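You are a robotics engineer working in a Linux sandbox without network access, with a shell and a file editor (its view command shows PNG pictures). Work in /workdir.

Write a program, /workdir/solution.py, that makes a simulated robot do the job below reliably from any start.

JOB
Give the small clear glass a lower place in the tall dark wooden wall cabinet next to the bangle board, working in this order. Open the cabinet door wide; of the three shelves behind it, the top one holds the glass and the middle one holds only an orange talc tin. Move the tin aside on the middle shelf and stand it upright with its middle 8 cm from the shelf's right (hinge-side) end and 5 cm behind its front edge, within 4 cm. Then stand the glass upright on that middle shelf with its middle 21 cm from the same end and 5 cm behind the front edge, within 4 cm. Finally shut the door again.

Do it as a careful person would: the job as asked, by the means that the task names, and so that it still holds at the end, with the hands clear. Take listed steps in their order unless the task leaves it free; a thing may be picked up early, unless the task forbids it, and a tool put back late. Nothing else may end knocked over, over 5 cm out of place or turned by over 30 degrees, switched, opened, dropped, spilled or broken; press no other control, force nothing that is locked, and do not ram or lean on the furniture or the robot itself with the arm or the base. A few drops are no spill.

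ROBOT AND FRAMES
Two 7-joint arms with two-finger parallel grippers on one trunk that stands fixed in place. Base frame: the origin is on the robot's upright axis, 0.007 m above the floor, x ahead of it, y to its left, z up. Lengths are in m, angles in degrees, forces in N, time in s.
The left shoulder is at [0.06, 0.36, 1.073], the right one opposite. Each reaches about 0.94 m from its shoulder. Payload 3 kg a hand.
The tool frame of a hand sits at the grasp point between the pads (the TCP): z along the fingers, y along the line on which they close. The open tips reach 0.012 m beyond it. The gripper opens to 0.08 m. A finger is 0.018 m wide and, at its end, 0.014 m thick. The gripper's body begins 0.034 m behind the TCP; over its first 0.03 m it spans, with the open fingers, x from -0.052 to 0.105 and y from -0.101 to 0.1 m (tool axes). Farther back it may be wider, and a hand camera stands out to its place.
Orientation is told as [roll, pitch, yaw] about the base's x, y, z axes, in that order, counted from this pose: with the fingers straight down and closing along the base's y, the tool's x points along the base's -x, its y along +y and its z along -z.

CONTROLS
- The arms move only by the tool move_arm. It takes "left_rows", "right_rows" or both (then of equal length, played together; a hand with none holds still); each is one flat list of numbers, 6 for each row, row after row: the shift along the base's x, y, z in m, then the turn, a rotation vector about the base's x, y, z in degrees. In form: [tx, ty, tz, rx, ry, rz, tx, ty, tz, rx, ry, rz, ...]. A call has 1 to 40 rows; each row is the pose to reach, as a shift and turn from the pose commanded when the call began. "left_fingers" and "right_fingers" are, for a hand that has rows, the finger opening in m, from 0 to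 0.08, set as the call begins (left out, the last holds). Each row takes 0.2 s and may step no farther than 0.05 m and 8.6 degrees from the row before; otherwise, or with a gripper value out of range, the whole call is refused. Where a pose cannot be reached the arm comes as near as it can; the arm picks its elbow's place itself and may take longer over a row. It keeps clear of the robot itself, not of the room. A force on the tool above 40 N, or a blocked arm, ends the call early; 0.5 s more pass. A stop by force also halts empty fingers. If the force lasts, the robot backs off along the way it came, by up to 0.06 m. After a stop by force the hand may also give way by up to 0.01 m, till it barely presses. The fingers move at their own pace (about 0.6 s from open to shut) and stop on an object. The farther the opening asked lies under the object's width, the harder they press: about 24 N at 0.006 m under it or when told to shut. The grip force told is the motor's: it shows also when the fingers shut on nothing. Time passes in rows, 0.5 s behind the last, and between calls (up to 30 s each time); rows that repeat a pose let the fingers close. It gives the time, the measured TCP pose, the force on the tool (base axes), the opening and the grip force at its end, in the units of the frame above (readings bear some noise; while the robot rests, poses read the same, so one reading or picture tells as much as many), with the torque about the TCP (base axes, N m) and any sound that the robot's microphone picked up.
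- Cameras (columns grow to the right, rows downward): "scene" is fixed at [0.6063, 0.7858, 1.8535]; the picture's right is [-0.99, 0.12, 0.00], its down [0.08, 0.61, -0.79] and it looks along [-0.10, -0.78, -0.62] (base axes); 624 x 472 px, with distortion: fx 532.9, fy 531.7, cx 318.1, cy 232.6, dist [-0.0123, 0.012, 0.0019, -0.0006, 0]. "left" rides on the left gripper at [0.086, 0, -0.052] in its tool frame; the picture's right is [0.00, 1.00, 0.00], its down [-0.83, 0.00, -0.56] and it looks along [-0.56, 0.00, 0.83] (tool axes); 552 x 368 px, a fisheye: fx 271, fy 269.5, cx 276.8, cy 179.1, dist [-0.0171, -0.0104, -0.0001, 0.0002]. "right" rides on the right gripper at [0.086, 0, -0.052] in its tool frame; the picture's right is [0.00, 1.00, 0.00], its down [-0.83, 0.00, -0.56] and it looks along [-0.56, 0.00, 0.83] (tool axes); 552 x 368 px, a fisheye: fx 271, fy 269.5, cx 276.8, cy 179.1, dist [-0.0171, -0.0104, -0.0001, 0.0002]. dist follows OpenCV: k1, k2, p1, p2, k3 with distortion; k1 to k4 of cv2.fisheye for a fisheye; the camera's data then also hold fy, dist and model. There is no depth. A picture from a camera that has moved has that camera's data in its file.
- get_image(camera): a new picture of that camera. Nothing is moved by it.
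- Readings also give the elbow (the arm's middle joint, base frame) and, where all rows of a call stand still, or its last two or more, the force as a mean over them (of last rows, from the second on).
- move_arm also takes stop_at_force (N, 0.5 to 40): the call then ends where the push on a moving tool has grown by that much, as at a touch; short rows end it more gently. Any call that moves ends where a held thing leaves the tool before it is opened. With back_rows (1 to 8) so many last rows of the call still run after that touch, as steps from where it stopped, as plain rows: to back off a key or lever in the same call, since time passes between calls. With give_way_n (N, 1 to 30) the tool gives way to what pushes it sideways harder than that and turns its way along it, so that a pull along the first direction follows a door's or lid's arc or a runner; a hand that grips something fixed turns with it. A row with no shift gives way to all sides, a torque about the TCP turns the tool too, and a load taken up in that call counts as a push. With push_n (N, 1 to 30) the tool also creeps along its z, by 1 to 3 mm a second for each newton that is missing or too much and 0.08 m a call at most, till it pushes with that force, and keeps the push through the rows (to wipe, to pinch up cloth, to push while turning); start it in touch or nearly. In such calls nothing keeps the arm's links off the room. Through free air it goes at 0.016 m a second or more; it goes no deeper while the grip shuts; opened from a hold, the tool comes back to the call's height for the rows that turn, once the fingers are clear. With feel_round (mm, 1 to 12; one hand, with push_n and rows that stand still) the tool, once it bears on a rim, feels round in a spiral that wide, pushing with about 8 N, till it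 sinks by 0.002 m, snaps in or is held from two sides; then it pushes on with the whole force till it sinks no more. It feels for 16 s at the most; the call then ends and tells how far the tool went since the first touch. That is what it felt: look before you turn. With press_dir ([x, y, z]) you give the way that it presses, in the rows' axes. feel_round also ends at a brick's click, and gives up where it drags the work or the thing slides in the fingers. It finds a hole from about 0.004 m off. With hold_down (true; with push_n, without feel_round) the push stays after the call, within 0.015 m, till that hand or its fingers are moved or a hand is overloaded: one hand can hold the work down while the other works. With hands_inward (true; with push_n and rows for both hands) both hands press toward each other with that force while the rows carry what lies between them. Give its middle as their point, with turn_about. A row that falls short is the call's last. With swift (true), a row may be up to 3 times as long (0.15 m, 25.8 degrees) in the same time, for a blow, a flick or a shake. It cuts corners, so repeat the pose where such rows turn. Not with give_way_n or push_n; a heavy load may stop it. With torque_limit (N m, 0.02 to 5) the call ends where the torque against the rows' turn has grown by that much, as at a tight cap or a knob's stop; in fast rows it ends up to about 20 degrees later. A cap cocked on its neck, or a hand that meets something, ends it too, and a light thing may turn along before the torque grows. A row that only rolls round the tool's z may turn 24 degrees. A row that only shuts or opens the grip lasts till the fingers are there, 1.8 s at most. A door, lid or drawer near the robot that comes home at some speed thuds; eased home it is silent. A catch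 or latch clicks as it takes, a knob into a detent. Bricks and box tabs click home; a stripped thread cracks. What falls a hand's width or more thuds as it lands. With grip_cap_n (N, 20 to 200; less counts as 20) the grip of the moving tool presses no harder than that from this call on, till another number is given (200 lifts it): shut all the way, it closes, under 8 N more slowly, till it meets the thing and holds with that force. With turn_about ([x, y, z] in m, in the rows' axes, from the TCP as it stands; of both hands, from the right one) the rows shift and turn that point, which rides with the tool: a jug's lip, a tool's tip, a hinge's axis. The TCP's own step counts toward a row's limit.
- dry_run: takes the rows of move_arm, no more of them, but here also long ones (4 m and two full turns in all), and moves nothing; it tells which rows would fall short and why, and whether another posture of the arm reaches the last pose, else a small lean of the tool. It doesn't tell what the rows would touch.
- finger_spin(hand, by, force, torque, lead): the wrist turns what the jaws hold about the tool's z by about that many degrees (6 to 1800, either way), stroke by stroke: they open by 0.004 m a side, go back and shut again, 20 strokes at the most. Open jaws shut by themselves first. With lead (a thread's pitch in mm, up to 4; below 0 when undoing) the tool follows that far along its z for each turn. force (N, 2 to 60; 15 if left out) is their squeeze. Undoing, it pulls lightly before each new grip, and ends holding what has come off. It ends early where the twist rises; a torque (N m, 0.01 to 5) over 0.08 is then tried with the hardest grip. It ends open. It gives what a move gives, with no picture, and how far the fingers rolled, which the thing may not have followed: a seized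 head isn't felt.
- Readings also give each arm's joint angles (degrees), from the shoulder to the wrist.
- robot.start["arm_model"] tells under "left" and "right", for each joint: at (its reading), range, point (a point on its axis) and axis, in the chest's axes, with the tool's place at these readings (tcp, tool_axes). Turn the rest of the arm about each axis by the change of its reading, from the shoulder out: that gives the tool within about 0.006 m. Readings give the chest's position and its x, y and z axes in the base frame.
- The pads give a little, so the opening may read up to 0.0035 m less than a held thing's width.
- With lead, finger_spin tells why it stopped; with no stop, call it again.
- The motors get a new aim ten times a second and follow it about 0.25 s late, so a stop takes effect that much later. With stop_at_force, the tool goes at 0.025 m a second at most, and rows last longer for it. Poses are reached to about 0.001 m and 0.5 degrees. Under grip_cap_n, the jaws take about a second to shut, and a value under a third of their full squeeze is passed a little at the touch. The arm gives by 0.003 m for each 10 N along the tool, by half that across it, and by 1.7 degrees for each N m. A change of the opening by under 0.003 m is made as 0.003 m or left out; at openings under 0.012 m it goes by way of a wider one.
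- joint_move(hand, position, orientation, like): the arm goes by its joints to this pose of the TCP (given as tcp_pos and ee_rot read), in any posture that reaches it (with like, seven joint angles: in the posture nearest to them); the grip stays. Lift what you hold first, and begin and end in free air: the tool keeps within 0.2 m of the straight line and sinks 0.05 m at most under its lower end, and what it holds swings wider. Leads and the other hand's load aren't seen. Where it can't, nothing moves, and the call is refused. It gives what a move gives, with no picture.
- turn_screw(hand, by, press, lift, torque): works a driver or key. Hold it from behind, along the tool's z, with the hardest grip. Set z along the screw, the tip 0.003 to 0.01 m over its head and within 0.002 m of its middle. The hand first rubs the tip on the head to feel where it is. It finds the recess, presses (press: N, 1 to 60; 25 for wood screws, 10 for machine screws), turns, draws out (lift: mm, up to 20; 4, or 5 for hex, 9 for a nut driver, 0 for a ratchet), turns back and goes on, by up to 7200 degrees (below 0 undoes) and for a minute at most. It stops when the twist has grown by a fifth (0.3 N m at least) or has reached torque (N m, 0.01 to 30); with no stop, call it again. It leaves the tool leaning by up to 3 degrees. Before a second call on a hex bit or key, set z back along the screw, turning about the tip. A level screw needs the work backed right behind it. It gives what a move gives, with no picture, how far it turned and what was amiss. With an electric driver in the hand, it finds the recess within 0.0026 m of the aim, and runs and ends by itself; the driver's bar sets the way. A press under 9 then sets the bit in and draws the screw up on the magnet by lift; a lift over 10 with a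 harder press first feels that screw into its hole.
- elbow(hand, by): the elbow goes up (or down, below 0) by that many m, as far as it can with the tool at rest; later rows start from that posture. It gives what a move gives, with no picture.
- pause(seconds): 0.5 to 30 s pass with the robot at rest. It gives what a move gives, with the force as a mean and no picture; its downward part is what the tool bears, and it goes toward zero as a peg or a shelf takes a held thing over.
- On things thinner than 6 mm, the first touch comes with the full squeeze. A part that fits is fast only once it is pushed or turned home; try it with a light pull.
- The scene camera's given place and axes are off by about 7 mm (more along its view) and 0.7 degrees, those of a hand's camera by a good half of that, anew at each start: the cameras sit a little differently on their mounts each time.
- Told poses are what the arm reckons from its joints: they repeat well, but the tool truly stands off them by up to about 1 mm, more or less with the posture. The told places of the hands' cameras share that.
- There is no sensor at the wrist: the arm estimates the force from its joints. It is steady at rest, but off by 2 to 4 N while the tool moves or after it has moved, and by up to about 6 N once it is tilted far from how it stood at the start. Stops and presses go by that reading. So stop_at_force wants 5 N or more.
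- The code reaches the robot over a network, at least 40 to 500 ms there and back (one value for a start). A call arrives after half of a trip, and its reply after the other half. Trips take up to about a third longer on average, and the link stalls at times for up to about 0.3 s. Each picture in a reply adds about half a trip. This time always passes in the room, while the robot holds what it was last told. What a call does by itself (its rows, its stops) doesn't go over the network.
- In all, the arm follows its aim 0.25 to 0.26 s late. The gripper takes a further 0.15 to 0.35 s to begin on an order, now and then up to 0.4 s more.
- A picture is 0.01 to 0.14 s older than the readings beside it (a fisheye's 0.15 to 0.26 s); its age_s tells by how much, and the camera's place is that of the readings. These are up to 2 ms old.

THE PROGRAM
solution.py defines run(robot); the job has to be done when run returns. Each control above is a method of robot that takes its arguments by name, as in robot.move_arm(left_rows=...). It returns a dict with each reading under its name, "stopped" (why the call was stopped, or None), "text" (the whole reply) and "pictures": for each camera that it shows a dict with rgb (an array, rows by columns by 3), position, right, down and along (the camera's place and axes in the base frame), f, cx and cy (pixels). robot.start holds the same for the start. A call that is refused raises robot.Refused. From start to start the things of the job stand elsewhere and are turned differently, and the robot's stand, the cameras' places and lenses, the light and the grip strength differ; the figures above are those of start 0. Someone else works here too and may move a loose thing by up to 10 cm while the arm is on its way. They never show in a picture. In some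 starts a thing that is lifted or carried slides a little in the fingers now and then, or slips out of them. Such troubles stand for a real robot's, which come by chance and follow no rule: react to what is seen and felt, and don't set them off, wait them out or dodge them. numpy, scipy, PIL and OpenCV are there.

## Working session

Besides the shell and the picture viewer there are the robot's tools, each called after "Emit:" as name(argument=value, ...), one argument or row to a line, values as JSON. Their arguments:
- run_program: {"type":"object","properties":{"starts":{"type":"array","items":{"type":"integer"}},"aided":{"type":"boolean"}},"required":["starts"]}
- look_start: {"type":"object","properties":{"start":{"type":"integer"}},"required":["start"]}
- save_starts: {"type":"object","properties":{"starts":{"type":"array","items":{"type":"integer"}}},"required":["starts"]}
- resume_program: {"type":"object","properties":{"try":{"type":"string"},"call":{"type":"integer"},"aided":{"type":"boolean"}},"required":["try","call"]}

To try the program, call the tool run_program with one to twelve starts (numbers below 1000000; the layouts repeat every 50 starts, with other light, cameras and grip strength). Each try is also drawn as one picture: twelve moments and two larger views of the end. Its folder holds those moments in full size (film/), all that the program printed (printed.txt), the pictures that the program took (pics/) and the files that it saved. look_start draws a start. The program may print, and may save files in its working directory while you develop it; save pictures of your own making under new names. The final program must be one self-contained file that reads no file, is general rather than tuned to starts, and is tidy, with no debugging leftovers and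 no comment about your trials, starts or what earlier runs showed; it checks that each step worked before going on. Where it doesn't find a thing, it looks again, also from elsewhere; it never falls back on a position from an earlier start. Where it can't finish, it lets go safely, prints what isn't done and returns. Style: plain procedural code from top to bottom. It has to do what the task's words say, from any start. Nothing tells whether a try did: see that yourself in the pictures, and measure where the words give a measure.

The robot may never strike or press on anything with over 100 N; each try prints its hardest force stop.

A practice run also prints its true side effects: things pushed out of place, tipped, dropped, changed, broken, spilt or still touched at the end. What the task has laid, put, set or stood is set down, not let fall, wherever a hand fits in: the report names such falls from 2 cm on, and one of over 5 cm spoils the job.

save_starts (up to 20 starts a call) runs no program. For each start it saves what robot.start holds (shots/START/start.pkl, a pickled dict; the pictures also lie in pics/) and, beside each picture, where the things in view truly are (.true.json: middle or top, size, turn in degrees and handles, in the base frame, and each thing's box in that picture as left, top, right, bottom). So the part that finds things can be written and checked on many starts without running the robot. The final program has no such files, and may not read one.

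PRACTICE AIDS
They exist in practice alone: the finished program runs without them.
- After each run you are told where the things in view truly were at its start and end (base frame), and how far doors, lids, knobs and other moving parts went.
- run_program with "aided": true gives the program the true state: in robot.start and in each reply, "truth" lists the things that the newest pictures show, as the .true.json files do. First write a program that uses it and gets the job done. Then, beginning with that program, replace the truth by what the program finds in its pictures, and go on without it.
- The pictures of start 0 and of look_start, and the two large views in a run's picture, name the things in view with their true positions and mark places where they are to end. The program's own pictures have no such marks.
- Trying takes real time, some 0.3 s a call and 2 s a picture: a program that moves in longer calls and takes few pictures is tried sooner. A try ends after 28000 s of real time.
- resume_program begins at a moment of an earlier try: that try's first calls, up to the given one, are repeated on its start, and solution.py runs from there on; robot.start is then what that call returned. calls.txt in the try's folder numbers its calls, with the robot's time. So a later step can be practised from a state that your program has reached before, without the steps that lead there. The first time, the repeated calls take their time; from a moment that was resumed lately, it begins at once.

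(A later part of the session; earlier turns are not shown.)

Emit:
run_program(
  starts=[7,8,9,10,11,12,16,35],
  aided=true,
)

```text
start 7: the program ran to its end; ended at 327 s after 236 calls; force stops 0; side effects: none; picture: runs/019_start7/film.png
truly, at the start (base frame, m): dark cabinet door middle [0.671, 0.11, 1.111], turned to 9.6 degrees (shut 0.0, open 110.0); talc tin middle [0.764, 0.109, 1.011], turned -91.0 degrees; blending glass middle [0.753, 0.03, 1.349], turned -91.0 degrees
truly, at the end (base frame, m): dark cabinet door middle [0.471, -0.112, 1.111], turned to 95.2 degrees (shut 0.0, open 110.0); talc tin middle [0.775, -0.02, 1.011], turned -121.0 degrees; dark cabinet middle shelf top [0.822, 0.109, 0.949], turned -91.0 degrees; blending glass middle [0.762, -0.055, 1.349], turned -91.0 degrees; body spray can middle [0.755, 0.137, 1.404], turned -88.0 degrees; body spray can middle [0.754, 0.211, 1.404], turned -92.0 degrees; face wash tube middle [0.748, 0.284, 1.394], turned -94.0 degrees; soap box middle [0.762, 0.17, 1.716], turned -89.0 degrees; talc tin middle [0.771, 0.091, 1.774], turned -91.0 degrees; talc tin middle [0.771, 0.026, 1.774], turned -90.0 degrees; talc tin middle [0.765, -0.037, 1.774], turned -90.0 degrees; earring card middle [0.689, 0.45, 1.511], turned -91.0 degrees; bangle middle [0.855, -0.262, 1.444], turned -91.0 degrees
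truly, parts that move: dark cabinet door turns from 0 (shut) to 110 (open) degrees: 9.6 at the start, 9.6 to 95.2 on the way, 95.2 at the end; turntable switch slides from 0 (shut) to 2 (open) mm: -0 at the start, -0 to -0 on the way, -0 at the end; turntable plate turns from 0 (shut) to 360 (open) degrees: -0 at the start, -0 to -0 on the way, -0 at the end
] [-0.4  0.   0.9  0. ] [ -1.4304  -1.2497 -10.0238   0.4106  -0.0966   0.0754]
!carry tin [0.07 0.22 0.95] pitch=22.0 take=-12.0 slant=-2.843 put=-43.0 out=-42.0 down=-14.0 out x=-0.06 out y=-0.004 down y=0.18 hand=left posture=[ -57.   27.   79.  126. -145.   30.  -54.] slack=2.057 merit=12.0
!landed left [ -17.    2.   47.  132. -131.   36.  -41.] [  -4.8    1.3   34.5  132.2 -131.5   35.9  -40.3]
!carry glass [0.0605 0.1395 1.32  ] pitch=18.0 take=-0.391 slant=-6.0 put=-8.0 out=-28.0 down=2.113 out x=-0.05 out y=0.007 down y=0.266 hand=left posture=[ -54.   38.  112.  106. -105.   63. -100.] slack=1.108 merit=11.0
!carry glass [0.0715 0.055  1.32  ] pitch=8.0 take=-43.0 slant=0.046 put=-32.0 out=-18.0 down=-26.0 out x=-0.068 out y=0.025 down y=0.27 hand=left posture=[ -47.   43.   90.   97.  -92.    4. -130.] slack=-0.865 merit=-12.0
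!carry glass [0.0715 0.055  1.32  ] pitch=8.0 take=-42.0 slant=0.206 put=-30.0 out=-45.0 down=-5.0 out x=-0.038 out y=-0.003 down y=0.171 hand=left posture=[ -47.   43.   90.   97.  -96.    6. -127.] slack=-0.865 merit=-12.0
!carry glass [0.071  0.0555 1.32  ] pitch=8.0 take=-42.0 slant=0.219 put=-24.0 out=-11.0 down=-14.0 out x=-0.048 out y=0.011 down y=0.189 hand=left posture=[ -48.   45.   92.   97.  -96.    7. -129.] slack=-0.865 merit=-12.0
!carry glass [0.0715 0.055  1.32  ] pitch=8.0 take=-41.0 slant=0.246 put=-26.0 out=4.0 down=-16.0 out x=-0.053 out y=-0.01 down y=0.181 hand=left posture=[ -48.   41.   90.   96.  -96.    6. -125.] slack=-0.865 merit=-12.0
!carry glass [0.071 0.055 1.32 ] pitch=9.0 take=-42.0 slant=0.252 put=-48.0 out=-10.0 down=-0.379 out x=-0.08 out y=0.017 down y=0.225 hand=left posture=[ -48.   44.   91.   97.  -93.    6. -131.] slack=-0.865 merit=-12.0
!carry glass [0.071 0.055 1.32 ] pitch=8.0 take=-41.0 slant=0.03 put=-12.0 out=14.0 down=-6.0 out x=-0.06 out y=0.024 down y=0.242 hand=left posture=[ -48.   44.   92.   97. -100.    8. -124.] slack=-0.865 merit=-12.0
!carry glass [0.0705 0.0555 1.32  ] pitch=8.0 take=-41.0 slant=0.471 put=-21.0 out=-18.0 down=1.322 out x=-0.08 out y=0.016 down y=0.21 hand=left posture=[ -48.   43.   91.   97.  -99.    7. -124.] slack=-0.865 merit=-12.0
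!carry glass [0.071 0.055 1.32 ] pitch=8.0 take=-41.0 slant=-0.462 put=-23.0 out=-21.0 down=-48.0 out x=-0.039 out y=0.038 down y=0.206 hand=left posture=[ -48.   44.   91.   97.  -97.    7. -127.] slack=-0.865 merit=-12.0
Not done: place the glass, shut the door (the glass can't be brought to its place).
cpu 46

start 8: the program ran to its end; ended at 510 s after 301 calls; force stops 0; side effects: none; picture: runs/019_start8/film.png
truly, at the start (base frame, m): dark cabinet door middle [0.484, 0.51, 1.121], turned to 0.0 degrees (shut 0.0, open 110.0); soap box middle [0.428, 0.667, 1.713], turned -48.0 degrees; earring card middle [0.252, 0.759, 1.521], turned -51.0 degrees
truly, at the end (base frame, m): dark cabinet door middle [0.484, 0.51, 1.121], turned to -0.0 degrees (shut 0.0, open 110.0); earring card middle [0.252, 0.759, 1.521], turned -51.0 degrees; soap box middle [0.488, 0.59, 1.726], turned -49.0 degrees; talc tin middle [0.545, 0.535, 1.783], turned -51.0 degrees; necklace card middle [0.252, 0.759, 1.251], turned -51.0 degrees; talc tin middle [0.587, 0.485, 1.783], turned -50.0 degrees; talc tin middle [0.622, 0.433, 1.783], turned -50.0 degrees
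truly, parts that move: dark cabinet door turns from 0 (shut) to 110 (open) degrees: 0 at the start, 0 to 94.9 on the way, -0 at the end; turntable switch slides from 0 (shut) to 2 (open) mm: -0 at the start, -0 to -0 on the way, -0 at the end; turntable plate turns from 0 (shut) to 360 (open) degrees: -0 at the start, -0 to -0 on the way, -0 at the end
!rough [ 4.8 -7.5 -8.  -0.2] 0.71
!REFUSED joint_move it found no way there; nothing moved [ 49. -22.   5. 101. -66. 138. -63.]
!REFUSED joint_move it found no way there; nothing moved [ 62. -22.   6. 115. -88. 137. -88.]
!survey [6, 6, 0, 0] [-1.5 -2.5 -8.  -0.3] [-0.4288 -1.944   2.2391  0.2086  0.2277  0.3655]
!door -0.40000000000000013 0.92 0.13 true 0.0
!swing from=0.0 to=10.0 flip=1.0 pitch=25.0 skew0=10.0 skew1=-8.0 skew2=-0.093 hand=left posture=[ -48.  -55.   25.  163.  149.  -10. -125.] slack=1.546 merit=12.0
!swung 9.613531088984642 true 9.4
!swing from=10.0 to=55.0 flip=0.953 pitch=52.0 skew0=17.0 skew1=40.0 skew2=-29.0 hand=left posture=[ 18. -85. -24. 167. -62.  89.  77.] slack=0.735 merit=11.0
!swung 54.99532861192064 true 54.6
!swing from=55.0 to=95.0 flip=0.405 pitch=31.0 skew0=25.0 skew1=10.0 skew2=11.0 hand=right posture=[ 40.  -1.  25. 122.  76.  46.  75.] slack=2.016 merit=21.0
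!swung 95.05769838297324 true 94.9
!survey [6, 9, 2, 2] [-1.2 -2.3  2.5 -0.2] [-0.4394 -1.6983  2.3172  0.2387  0.2154  0.4233]
!carry tin [0.0805 0.2275 0.95  ] pitch=36.0 take=-15.0 slant=-4.0 put=-46.0 out=-14.0 down=0.281 out x=-0.079 out y=0.028 down y=0.187 hand=left posture=[   8.  -47.  -48.  165. -111.   16.  -98.] slack=1.781 merit=12.0
!carry glass [0.0605 0.141  1.32  ] pitch=16.0 take=0.563 slant=1.853 put=10.0 out=1.061 down=9.0 out x=-0.042 out y=0.016 down y=0.181 hand=left posture=[   9.  -47.   -2.  140.  -72.   48. -101.] slack=1.097 merit=11.0
!swing from=95.0 to=18.0 flip=0.639 pitch=30.0 skew0=-23.0 skew1=34.0 skew2=29.0 hand=right posture=[  59.  -24.  -24.  142.   60.   58. -109.] slack=0.912 merit=18.0
!swung 17.81494406835715 true 17.3
!swing from=18.0 to=0.0 flip=0.698 pitch=48.0 skew0=24.0 skew1=22.0 skew2=19.0 hand=left posture=[ 32. -80. -13. 165. -55. 106. 101.] slack=0.946 merit=18.0
!door -0.6000000000000001 0.93 0.15 true -0.0
!swung 0.0 true -0.0
Done: the tin and the glass stand on the middle shelf, and the door is shut.
cpu 98

start 9: the program ran to its end; ended at 386 s after 251 calls; force stops 0; side effects: none; picture: runs/019_start9/film.png
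truly, at the start (base frame, m): dark cabinet door middle [0.69, 0.094, 1.108], turned to 18.6 degrees (shut 0.0, open 110.0); talc tin middle [0.811, 0.107, 1.008], turned 88.0 degrees; dark cabinet middle shelf top [0.875, 0.109, 0.945], turned -88.0 degrees; blending glass middle [0.823, 0.026, 1.345], turned -88.0 degrees; bangle middle [0.941, -0.539, 1.271], turned -88.0 degrees; bangle middle [0.941, -0.539, 1.441], turned -88.0 degrees; bangle middle [0.976, -0.538, 1.271], turned -88.0 degrees; turntable switch middle [0.661, -0.341, 0.871], slid to -0.0 (shut 0.0, open 0.002)
truly, at the end (base frame, m): dark cabinet door middle [0.76, 0.104, 1.108], turned to -0.0 degrees (shut 0.0, open 110.0); earring card middle [0.723, 0.442, 1.508], turned -88.0 degrees; necklace card middle [0.723, 0.442, 1.238], turned -88.0 degrees; talc tin middle [0.828, 0.023, 1.77], turned -86.0 degrees; talc tin middle [0.826, -0.04, 1.77], turned -87.0 degrees
truly, parts that move: dark cabinet door turns from 0 (shut) to 110 (open) degrees: 18.6 at the start, -0 to 95.7 on the way, -0 at the end; turntable switch slides from 0 (shut) to 2 (open) mm: -0 at the start, -0 to -0 on the way, -0 at the end; turntable plate turns from 0 (shut) to 360 (open) degrees: -0 at the start, -0 to -0 on the way, -0 at the end
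!rough [-14.3 -16.9   5.    0.6] 0.77
!REFUSED joint_move it found no way there; nothing moved [ 31.   3.  36.  79. -77. 114. -64.]
!landed left [ 77.  -1. -36.  47. -10. 106.  49.] [ 60.9  -0.9 -20.1  46.7  -9.7 105.8  48.2]
!survey [6, 4, 0, 0] [-1.  -0.4  5.   0. ] [ 0.4467  1.1577 -0.8883 -0.031   0.0426  0.2418]
!door 18.199999999999996 0.91 0.08 true 18.6
!swing from=18.0 to=95.0 flip=0.546 pitch=37.0 skew0=21.0 skew1=22.0 skew2=-10.0 hand=right posture=[ 93.  26. -45. 104.  40.   6. -20.] slack=1.985 merit=20.0
!landed right [ 93.  -0. -64.  20.  45.  57.  11.] [ 69.3  -0.7 -40.6  20.7  44.7  56.9  10.5]
!swung 94.9789849583959 true 95.7
!survey [6, 7, 3, 2] [-0.7 -0.5  1.7  0. ] [ 0.6102  0.7905 -1.1465 -0.1504  0.0129  0.2879]
!carry tin [0.0645 0.221  0.95  ] pitch=32.0 take=-24.0 slant=-0.762 put=-46.0 out=-22.0 down=-52.0 out x=-0.037 out y=0.035 down y=0.27 hand=left posture=[ -53.   44.   74.  114. -122.   19.  -97.] slack=2.031 merit=12.0
!carry glass [0.073  0.1405 1.32  ] pitch=15.0 take=-0.672 slant=-0.971 put=-7.0 out=-0.508 down=-5.0 out x=-0.067 out y=-0.009 down y=0.253 hand=left posture=[-31.  17.  72.  91. -91.  44. -97.] slack=1.119 merit=12.0
!swing from=95.0 to=0.0 flip=0.734 pitch=34.0 skew0=-10.0 skew1=-6.0 skew2=22.0 hand=right posture=[ -16.  -44.    7.  158.   60.   85. -115.] slack=1.999 merit=20.0
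!door -0.20000000000000018 0.95 0.16 true -0.0
!swung 0.0 true -0.0
Done: the tin and the glass stand on the middle shelf, and the door is shut.
cpu 40

start 10: the program ran to its end; ended at 355 s after 242 calls; force stops 0; side effects: none; picture: runs/019_start10/film.png
truly, at the start (base frame, m): dark cabinet door middle [0.657, 0.171, 1.118], turned to 17.0 degrees (shut 0.0, open 110.0); talc tin middle [0.77, 0.187, 1.018], turned 90.0 degrees; blending glass middle [0.775, 0.103, 1.356], turned -87.0 degrees; bangle middle [0.912, -0.46, 1.281], turned -87.0 degrees; bangle middle [0.912, -0.46, 1.451], turned -87.0 degrees; bangle middle [0.947, -0.457, 1.281], turned -87.0 degrees; bangle middle [0.895, -0.18, 1.451], turned -87.0 degrees; bangle middle [0.93, -0.178, 1.281], turned -87.0 degrees; bangle middle [0.947, -0.457, 1.451], turned -87.0 degrees; bangle middle [0.93, -0.178, 1.451], turned -87.0 degrees; earring card middle [0.955, -0.457, 1.133], turned -87.0 degrees; glass cleaner trigger middle [0.891, -0.491, 1.036], turned to -0.0 degrees (shut 0.0, open 20.0); turntable switch middle [0.629, -0.266, 0.882], slid to -0.0 (shut 0.0, open 0.002); earring card middle [0.938, -0.177, 1.133], turned -87.0 degrees
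truly, at the end (base frame, m): dark cabinet door middle [0.721, 0.181, 1.118], turned to -0.0 degrees (shut 0.0, open 110.0); earring card middle [0.678, 0.518, 1.518], turned -87.0 degrees; necklace card middle [0.678, 0.518, 1.248], turned -87.0 degrees
truly, parts that move: dark cabinet door turns from 0 (shut) to 110 (open) degrees: 17 at the start, -0 to 95.4 on the way, -0 at the end; glass cleaner trigger turns from 0 (shut) to 20 (open) degrees: -0 at the start, -0 to -0 on the way, -0 at the end; turntable switch slides from 0 (shut) to 2 (open) mm: -0 at the start, -0 to -0 on the way, -0 at the end; turntable plate turns from 0 (shut) to 360 (open) degrees: -0 at the start, -0 to -0 on the way, -0 at the end
!rough [ -4.4 -14.2  -6.   -0.3] 0.76
!REFUSED joint_move it found no way there; nothing moved [ 51. -12.  11.  94. -71. 109. -62.]
!survey [6, 4, 0, 0] [-0.5  0.1 -6.   0.2] [-2.053   0.9911  5.7897 -0.1125  0.5208  0.4682]
!door 16.799999999999997 0.91 0.09 true 17.0
!swing from=17.0 to=95.0 flip=0.684 pitch=37.0 skew0=19.0 skew1=32.0 skew2=-4.0 hand=right posture=[103.  42. -58.  92.  45.  14.  -8.] slack=2.004 merit=20.0
!swung 95.03886063569873 true 95.4
!survey [6, 7, 3, 2] [-0.2 -0.   0.2  0.2] [-2.0956  0.7354  5.5989 -0.1462  0.5188  0.4945]
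!carry tin [0.0635 0.224  0.95  ] pitch=25.0 take=9.0 slant=-1.618 put=-42.0 out=-39.0 down=-16.0 out x=-0.047 out y=0.003 down y=0.237 hand=left posture=[ -15.    6.   37.  126. -111.   35.  -53.] slack=1.77 merit=12.0
!landed left [  -0.   -1.   24.  131. -119.   37.  -45.] [  13.3   -0.7   11.   131.1 -118.8   37.4  -45.6]
!carry glass [0.0635 0.1395 1.32  ] pitch=17.0 take=-0.495 slant=4.0 put=1.34 out=10.0 down=0.422 out x=-0.072 out y=0.04 down y=0.197 hand=left posture=[-114.    8.  143.  105.  -78.   33.  -99.] slack=1.11 merit=12.0
!landed left [-118.   -0.  143.  132. -131.   39.  -34.] [-102.    -0.3  126.8  131.7 -130.5   38.8  -34.4]
!swing from=95.0 to=0.0 flip=1.0 pitch=22.0 skew0=-4.0 skew1=2.844 skew2=29.0 hand=right posture=[ -18.  -45.   15.  161.   74.   94. -122.] slack=1.655 merit=20.0
!door -0.20000000000000018 0.91 0.14 true -0.0
!swung 0.0 true -0.0
Done: the tin and the glass stand on the middle shelf, and the door is shut.
cpu 38

start 11: the program ran to its end; ended at 337 s after 236 calls; force stops 0; side effects: none; picture: runs/019_start11/film.png
truly, at the start (base frame, m): dark cabinet door middle [0.713, 0.175, 1.118], turned to 0.0 degrees (shut 0.0, open 110.0); bangle middle [0.926, -0.459, 1.281], turned -85.0 degrees; bangle middle [0.899, -0.18, 1.451], turned -85.0 degrees; bangle middle [0.961, -0.455, 1.281], turned -85.0 degrees; bangle middle [0.947, -0.316, 1.451], turned -85.0 degrees; bangle middle [0.934, -0.177, 1.281], turned -85.0 degrees; bangle middle [0.934, -0.177, 1.451], turned -85.0 degrees; turntable switch middle [0.636, -0.275, 0.882], slid to -0.0 (shut 0.0, open 0.002); earring card middle [0.969, -0.455, 1.133], turned -85.0 degrees; glass cleaner trigger middle [0.906, -0.491, 1.036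], turned to -0.0 degrees (shut 0.0, open 20.0); earring card middle [0.942, -0.176, 1.133], turned -85.0 degrees
truly, at the end (base frame, m): dark cabinet door middle [0.501, -0.069, 1.118], turned to 94.3 degrees (shut 0.0, open 110.0); talc tin middle [0.794, 0.053, 1.018], turned -119.0 degrees; dark cabinet middle shelf top [0.827, 0.185, 0.956], turned -85.0 degrees; blending glass middle [0.813, 0.029, 1.356], turned -83.0 degrees; body spray can middle [0.755, 0.205, 1.411], turned -81.0 degrees; body spray can middle [0.747, 0.279, 1.411], turned -86.0 degrees; face wash tube middle [0.732, 0.351, 1.401], turned -88.0 degrees; soap box middle [0.761, 0.239, 1.711], turned -82.0 degrees; soap box middle [0.806, 0.243, 1.723], turned -86.0 degrees; talc tin middle [0.778, 0.162, 1.781], turned -85.0 degrees; talc tin middle [0.785, 0.097, 1.781], turned -84.0 degrees; soap box middle [0.753, 0.336, 1.723], turned -81.0 degrees; talc tin middle [0.785, 0.034, 1.781], turned -84.0 degrees; talc tin middle [0.836, 0.167, 1.781], turned -89.0 degrees; earring card middle [0.658, 0.51, 1.518], turned -85.0 degrees; bangle middle [0.899, -0.18, 1.451], turned -85.0 degrees
truly, parts that move: dark cabinet door turns from 0 (shut) to 110 (open) degrees: 0 at the start, 0 to 94.3 on the way, 94.3 at the end; turntable switch slides from 0 (shut) to 2 (open) mm: -0 at the start, -0 to -0 on the way, -0 at the end; glass cleaner trigger turns from 0 (shut) to 20 (open) degrees: -0 at the start, -0 to -0 on the way, -0 at the end; turntable plate turns from 0 (shut) to 360 (open) degrees: -0 at the start, -0 to -0 on the way, -0 at the end
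[ 67.  44. -22.  68. -59.  23. -96.] slack=1.938 merit=20.0
!swung 94.92558554845907 true 94.3
!survey [6, 9, 3, 2] [-0.1 -0.6  0.7  0. ] [-0.8589  2.6682 -1.472  -0.3681  0.0532  0.1692]
!carry tin [0.068 0.22  0.95 ] pitch=22.0 take=-7.0 slant=-1.508 put=-42.0 out=-38.0 down=-34.0 out x=-0.072 out y=0.018 down y=0.261 hand=left posture=[ 112.  -42.  -90.  133. -138.   47.  -69.] slack=1.931 merit=12.0
!carry glass [0.058  0.1395 1.32  ] pitch=15.0 take=-0.612 slant=-0.479 put=-3.0 out=-16.0 down=-0.309 out x=-0.06 out y=0.008 down y=0.246 hand=left posture=[ 66.  -9. -34. 107. -83.  37. -94.] slack=1.088 merit=12.0
!carry glass [0.101  0.0655 1.32  ] pitch=9.0 take=-32.0 slant=0.253 put=-44.0 out=-41.0 down=-55.0 out x=-0.072 out y=0.037 down y=0.201 hand=left posture=[ 127.  -43.  -85.   96. -108.   20. -113.] slack=-0.892 merit=-12.0
!carry glass [0.1005 0.0655 1.32  ] pitch=8.0 take=-31.0 slant=0.393 put=-8.0 out=10.0 down=-49.0 out x=-0.04 out y=0.001 down y=0.205 hand=left posture=[ 127.  -44.  -84.   97. -112.   21. -109.] slack=-0.892 merit=-12.0
!carry glass [0.1015 0.0655 1.32  ] pitch=8.0 take=-31.0 slant=-0.265 put=-8.0 out=-11.0 down=-1.867 out x=-0.068 out y=0.02 down y=0.18 hand=left posture=[ 127.  -45.  -83.   97. -113.   23. -110.] slack=-0.892 merit=-12.0
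!carry glass [0.1005 0.066  1.32  ] pitch=8.0 take=-31.0 slant=-0.297 put=-43.0 out=-43.0 down=-36.0 out x=-0.046 out y=0.016 down y=0.203 hand=left posture=[ 127.  -44.  -83.   97. -113.   22. -110.] slack=-0.892 merit=-12.0
!carry glass [0.1005 0.066  1.32  ] pitch=8.0 take=-30.0 slant=0.6 put=-44.0 out=-7.0 down=-33.0 out x=-0.052 out y=0.011 down y=0.239 hand=left posture=[ 127.  -44.  -83.   97. -113.   23. -108.] slack=-0.892 merit=-12.0
!carry glass [0.1005 0.066  1.32  ] pitch=8.0 take=-30.0 slant=0.243 put=10.0 out=1.813 down=-44.0 out x=-0.062 out y=0.002 down y=0.27 hand=left posture=[ 126.  -41.  -85.   97. -112.   20. -107.] slack=-0.892 merit=-12.0
!carry glass [0.1005 0.066  1.32  ] pitch=8.0 take=-33.0 slant=-0.309 put=5.0 out=-4.0 down=-31.0 out x=-0.059 out y=-0.01 down y=0.224 hand=left posture=[ 127.  -44.  -85.   96. -110.   18. -112.] slack=-0.892 merit=-12.0
!carry glass [0.101 0.066 1.32 ] pitch=8.0 take=-31.0 slant=0.5 put=10.0 out=-1.263 down=-33.0 out x=-0.08 out y=-0.01 down y=0.221 hand=left posture=[ 126.  -38.  -87.   96. -110.   17. -106.] slack=-0.892 merit=-12.0
Not done: place the glass, shut the door (the glass can't be brought to its place).
cpu 44

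start 12: the program ran to its end; ended at 365 s after 262 calls; force stops 0; side effects: none; picture: runs/019_start12/film.png
truly, at the start (base frame, m): dark cabinet door middle [0.771, 0.053, 1.119], turned to 0.0 degrees (shut 0.0, open 110.0); necklace card middle [0.779, 0.394, 1.249], turned -95.0 degrees; hair clip card middle [0.795, 0.573, 1.249], turned -95.0 degrees; earring card middle [0.931, -0.333, 1.134], turned -95.0 degrees; necklace card middle [0.779, 0.394, 0.949], turned -95.0 degrees; turntable switch middle [0.612, -0.374, 0.882], slid to -0.0 (shut 0.0, open 0.002); turntable plate middle [0.72, -0.384, 0.896], turned to -0.0 degrees (shut 0.0, open 360.0)
truly, at the end (base frame, m): dark cabinet door middle [0.771, 0.053, 1.119], turned to 0.0 degrees (shut 0.0, open 110.0); earring card middle [0.779, 0.394, 1.519], turned -95.0 degrees; necklace card middle [0.779, 0.394, 1.249], turned -95.0 degrees; talc tin middle [0.827, -0.036, 1.781], turned -94.0 degrees
truly, parts that move: dark cabinet door turns from 0 (shut) to 110 (open) degrees: 0 at the start, 0 to 94.8 on the way, 0 at the end; turntable switch slides from 0 (shut) to 2 (open) mm: -0 at the start, -0 to -0 on the way, -0 at the end; turntable plate turns from 0 (shut) to 360 (open) degrees: -0 at the start, -0 to -0 on the way, -0 at the end
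!rough [ -5.8 -12.   -6.   -0.5] 0.82
!survey [6, 6, 0, 0] [-0.8 -0.1 -6.   0. ] [ 2.2442  0.1765 -3.4958  0.0521  0.0873  0.0129]
!door -0.20000000000000018 0.95 0.12 true 0.0
!swing from=0.0 to=95.0 flip=0.079 pitch=25.0 skew0=15.0 skew1=-22.0 skew2=-46.0 hand=right posture=[ 48.  39.  -4.  71. -71.  31. -93.] slack=1.695 merit=20.0
!swung 95.1147237769395 true 94.8
!survey [6, 9, 3, 3] [-0.5 -0.2  1.   0. ] [ 2.4439  0.4916 -3.6153  0.0141  0.067   0.026 ]
!carry tin [0.0755 0.22   0.95  ] pitch=29.0 take=-25.0 slant=1.433 put=-46.0 out=18.0 down=0.407 out x=-0.062 out y=-0.002 down y=0.228 hand=left posture=[ -38.   42.   61.  102. -123.    7.  -96.] slack=2.027 merit=12.0
!carry glass [0.0655 0.1395 1.32  ] pitch=16.0 take=-0.442 slant=-0.368 put=-6.0 out=5.0 down=-1.507 out x=-0.062 out y=0.007 down y=0.23 hand=left posture=[ -30.   31.   85.   87. -100.   50. -103.] slack=1.097 merit=12.0
!swing from=95.0 to=0.0 flip=0.786 pitch=36.0 skew0=6.0 skew1=-23.0 skew2=22.0 hand=right posture=[  -8.  -44.    0.  155.   52.   88. -115.] slack=2.058 merit=20.0
!REFUSED joint_move it found no way there; nothing moved [-107.  -10.   45.  100.  114.  136.  -60.]
!door -0.20000000000000018 0.92 0.18 true 0.0
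!swung 0.0 true 0.0
Done: the tin and the glass stand on the middle shelf, and the door is shut.
cpu 37

start 16: the program ran to its end; ended at 443 s after 259 calls; force stops 0; side effects: none; picture: runs/019_start16/film.png
truly, at the start (base frame, m): dark cabinet door middle [0.601, 0.075, 1.114], turned to 0.0 degrees (shut 0.0, open 110.0); bangle middle [0.814, -0.281, 1.277], turned -86.0 degrees; bangle middle [0.779, -0.284, 1.447], turned -86.0 degrees; bangle middle [0.814, -0.281, 1.447], turned -86.0 degrees; bangle middle [0.823, -0.421, 1.447], turned -86.0 degrees; bangle middle [0.798, -0.563, 1.277], turned -86.0 degrees; earring card middle [0.822, -0.281, 1.129], turned -86.0 degrees; bangle middle [0.833, -0.561, 1.277], turned -86.0 degrees; bangle middle [0.798, -0.563, 1.447], turned -86.0 degrees; bangle middle [0.833, -0.561, 1.447], turned -86.0 degrees; earring card middle [0.554, 0.412, 1.514], turned -86.0 degrees; earring card middle [0.841, -0.56, 1.129], turned -86.0 degrees; glass cleaner trigger middle [0.778, -0.595, 1.032], turned to -0.0 degrees (shut 0.0, open 20.0); turntable plate middle [0.621, -0.365, 0.892], turned to -0.0 degrees (shut 0.0, open 360.0); turntable switch middle [0.513, -0.373, 0.878], slid to -0.0 (shut 0.0, open 0.002); bangle middle [0.843, -0.7, 1.277], turned -86.0 degrees
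truly, at the end (base frame, m): dark cabinet door middle [0.601, 0.075, 1.114], turned to 0.0 degrees (shut 0.0, open 110.0); earring card middle [0.554, 0.412, 1.514], turned -86.0 degrees; necklace card middle [0.554, 0.412, 1.244], turned -86.0 degrees
truly, parts that move: dark cabinet door turns from 0 (shut) to 110 (open) degrees: 0 at the start, 0 to 77.8 on the way, 0 at the end; glass cleaner trigger turns from 0 (shut) to 20 (open) degrees: -0 at the start, -0 to -0 on the way, -0 at the end; turntable plate turns from 0 (shut) to 360 (open) degrees: -0 at the start, -0 to -0 on the way, -0 at the end; turntable switch slides from 0 (shut) to 2 (open) mm: -0 at the start, -0 to -0 on the way, -0 at the end
!rough [-5.2  3.7 -2.  -0.1] 0.78
!survey [6, 6, 0, 0] [-0.2  0.  -2.   0.1] [-2.3437 -0.9696 -3.612   0.2355 -0.0827 -0.0915]
!door -2.220446049250313e-16 0.93 0.13 true 0.0
!swing from=0.0 to=78.0 flip=0.0 pitch=36.0 skew0=27.0 skew1=-1.593 skew2=4.0 hand=left posture=[ 92. -44. -49. 145. -88.  84. -71.] slack=1.052 merit=19.0
!swung 77.59125333095346 true 77.7
!REFUSED joint_move it found no way there; nothing moved [ 72.  20.  14. 144. -16. 143.  55.]
!survey [6, 9, 2, 2] [-0.2 -0.   0.2  0.1] [-2.2728 -0.9747 -3.9369  0.2103 -0.093  -0.0784]
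!carry tin [0.069 0.22  0.95 ] pitch=42.0 take=-21.0 slant=0.064 put=-50.0 out=-37.0 down=-55.0 out x=-0.073 out y=0.04 down y=0.226 hand=left posture=[ -6.  -6.  24. 137. -96.  -1. -82.] slack=1.849 merit=12.0
!carry glass [0.0585 0.1395 1.32  ] pitch=15.0 take=-4.0 slant=-13.0 put=-9.0 out=-14.0 down=-20.0 out x=-0.058 out y=0.032 down y=0.171 hand=left posture=[ 58. -18. -13. 117. -83.  46. -91.] slack=0.512 merit=6.0
!swing from=78.0 to=0.0 flip=0.736 pitch=36.0 skew0=29.0 skew1=24.0 skew2=27.0 hand=right posture=[   6.  -64.    4.  167.   55.   93. -108.] slack=0.932 merit=18.0
!landed right [-49. -59.  75.  99.  66.  41. -16.] [-45.3 -47.9  80.5 100.6  50.6  31.9  -9.1]
!door -2.220446049250313e-16 0.92 0.16 true 0.0
!swung 0.0 true 0.0
Done: the tin and the glass stand on the middle shelf, and the door is shut.
cpu 58

start 35: the program ran to its end; ended at 405 s after 248 calls; force stops 0; side effects: none; picture: runs/019_start35/film.png
truly, at the start (base frame, m): dark cabinet door middle [0.707, 0.351, 1.104], turned to 20.4 degrees (shut 0.0, open 110.0); talc tin middle [0.855, 0.36, 1.004], turned -22.0 degrees; dark cabinet middle shelf top [0.898, 0.359, 0.942], turned -90.0 degrees; blending glass middle [0.833, 0.279, 1.342], turned -90.0 degrees; bangle middle [0.933, -0.291, 1.267], turned -90.0 degrees; bangle middle [0.933, -0.291, 1.437], turned -90.0 degrees; bangle middle [0.967, -0.432, 1.267], turned -90.0 degrees; bangle middle [0.968, -0.292, 1.267], turned -90.0 degrees; bangle middle [0.968, -0.292, 1.437], turned -90.0 degrees; glass cleaner trigger middle [0.91, -0.321, 1.022], turned to -0.0 degrees (shut 0.0, open 20.0)
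truly, at the end (base frame, m): dark cabinet door middle [0.784, 0.36, 1.104], turned to 0.0 degrees (shut 0.0, open 110.0); earring card middle [0.763, 0.699, 1.504], turned -90.0 degrees; necklace card middle [0.763, 0.699, 1.234], turned -90.0 degrees
truly, parts that move: dark cabinet door turns from 0 (shut) to 110 (open) degrees: 20.4 at the start, 0 to 95.2 on the way, 0 at the end; glass cleaner trigger turns from 0 (shut) to 20 (open) degrees: -0 at the start, -0 to -0 on the way, -0 at the end; turntable switch slides from 0 (shut) to 2 (open) mm: -0 at the start, -0 to -0 on the way, -0 at the end; turntable plate turns from 0 (shut) to 360 (open) degrees: -0 at the start, -0 to -0 on the way, -0 at the end
!rough [-18.4 -10.6   8.   -1.1] 0.8
!REFUSED joint_move it found no way there; nothing moved [ 27. -35.   7. 113. -66.  86. -61.]
!landed left [  9.   1. -52.  97. 134.  51.  90.] [ -2.8   0.8 -40.1  96.7 133.3  51.   90.1]
!survey [6, 4, 0, 0] [-1.2  0.5  8.   0. ] [-1.2215  7.1508 -1.0778  0.5791  0.3709 -0.1727]
!door 20.199999999999996 0.91 0.09 true 20.4
!swing from=20.0 to=95.0 flip=0.927 pitch=36.0 skew0=22.0 skew1=24.0 skew2=-37.0 hand=left posture=[-52. -26.  37. 145. -54.  12.  80.] slack=2.002 merit=21.0
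!swung 95.03334507257927 true 95.2
!survey [6, 7, 2, 2] [-0.9  0.5 -0.5  0.1] [-1.2958  6.9888 -0.8267  0.5412  0.3742 -0.178 ]
!carry tin [0.0865 0.221  0.95  ] pitch=8.0 take=-17.0 slant=-0.415 put=-50.0 out=-8.0 down=-42.0 out x=-0.05 out y=0.024 down y=0.205 hand=left posture=[ 27.  21. -35. 121. 146.  50.  33.] slack=2.131 merit=13.0
!landed left [ 15.  -4. -12. 115. 149.  13.  22.] [  3.   -3.9   0.4 114.7 147.4  13.5  23.6]
!carry glass [0.0645 0.139  1.32  ] pitch=20.0 take=0.361 slant=5.0 put=2.402 out=-27.0 down=-0.586 out x=-0.057 out y=-0.009 down y=0.195 hand=left posture=[  95.  -32.  -73.  106.  -89.   31. -115.] slack=0.977 merit=11.0
!swing from=95.0 to=0.0 flip=0.175 pitch=5.0 skew0=-39.0 skew1=21.0 skew2=30.0 hand=left posture=[ 67.   9.   7. 121. -59. 116. -40.] slack=2.027 merit=20.0
!door -0.20000000000000018 0.94 0.16 true 0.0
!swung 0.0 true 0.0
Done: the tin and the glass stand on the middle shelf, and the door is shut.
cpu 51
```

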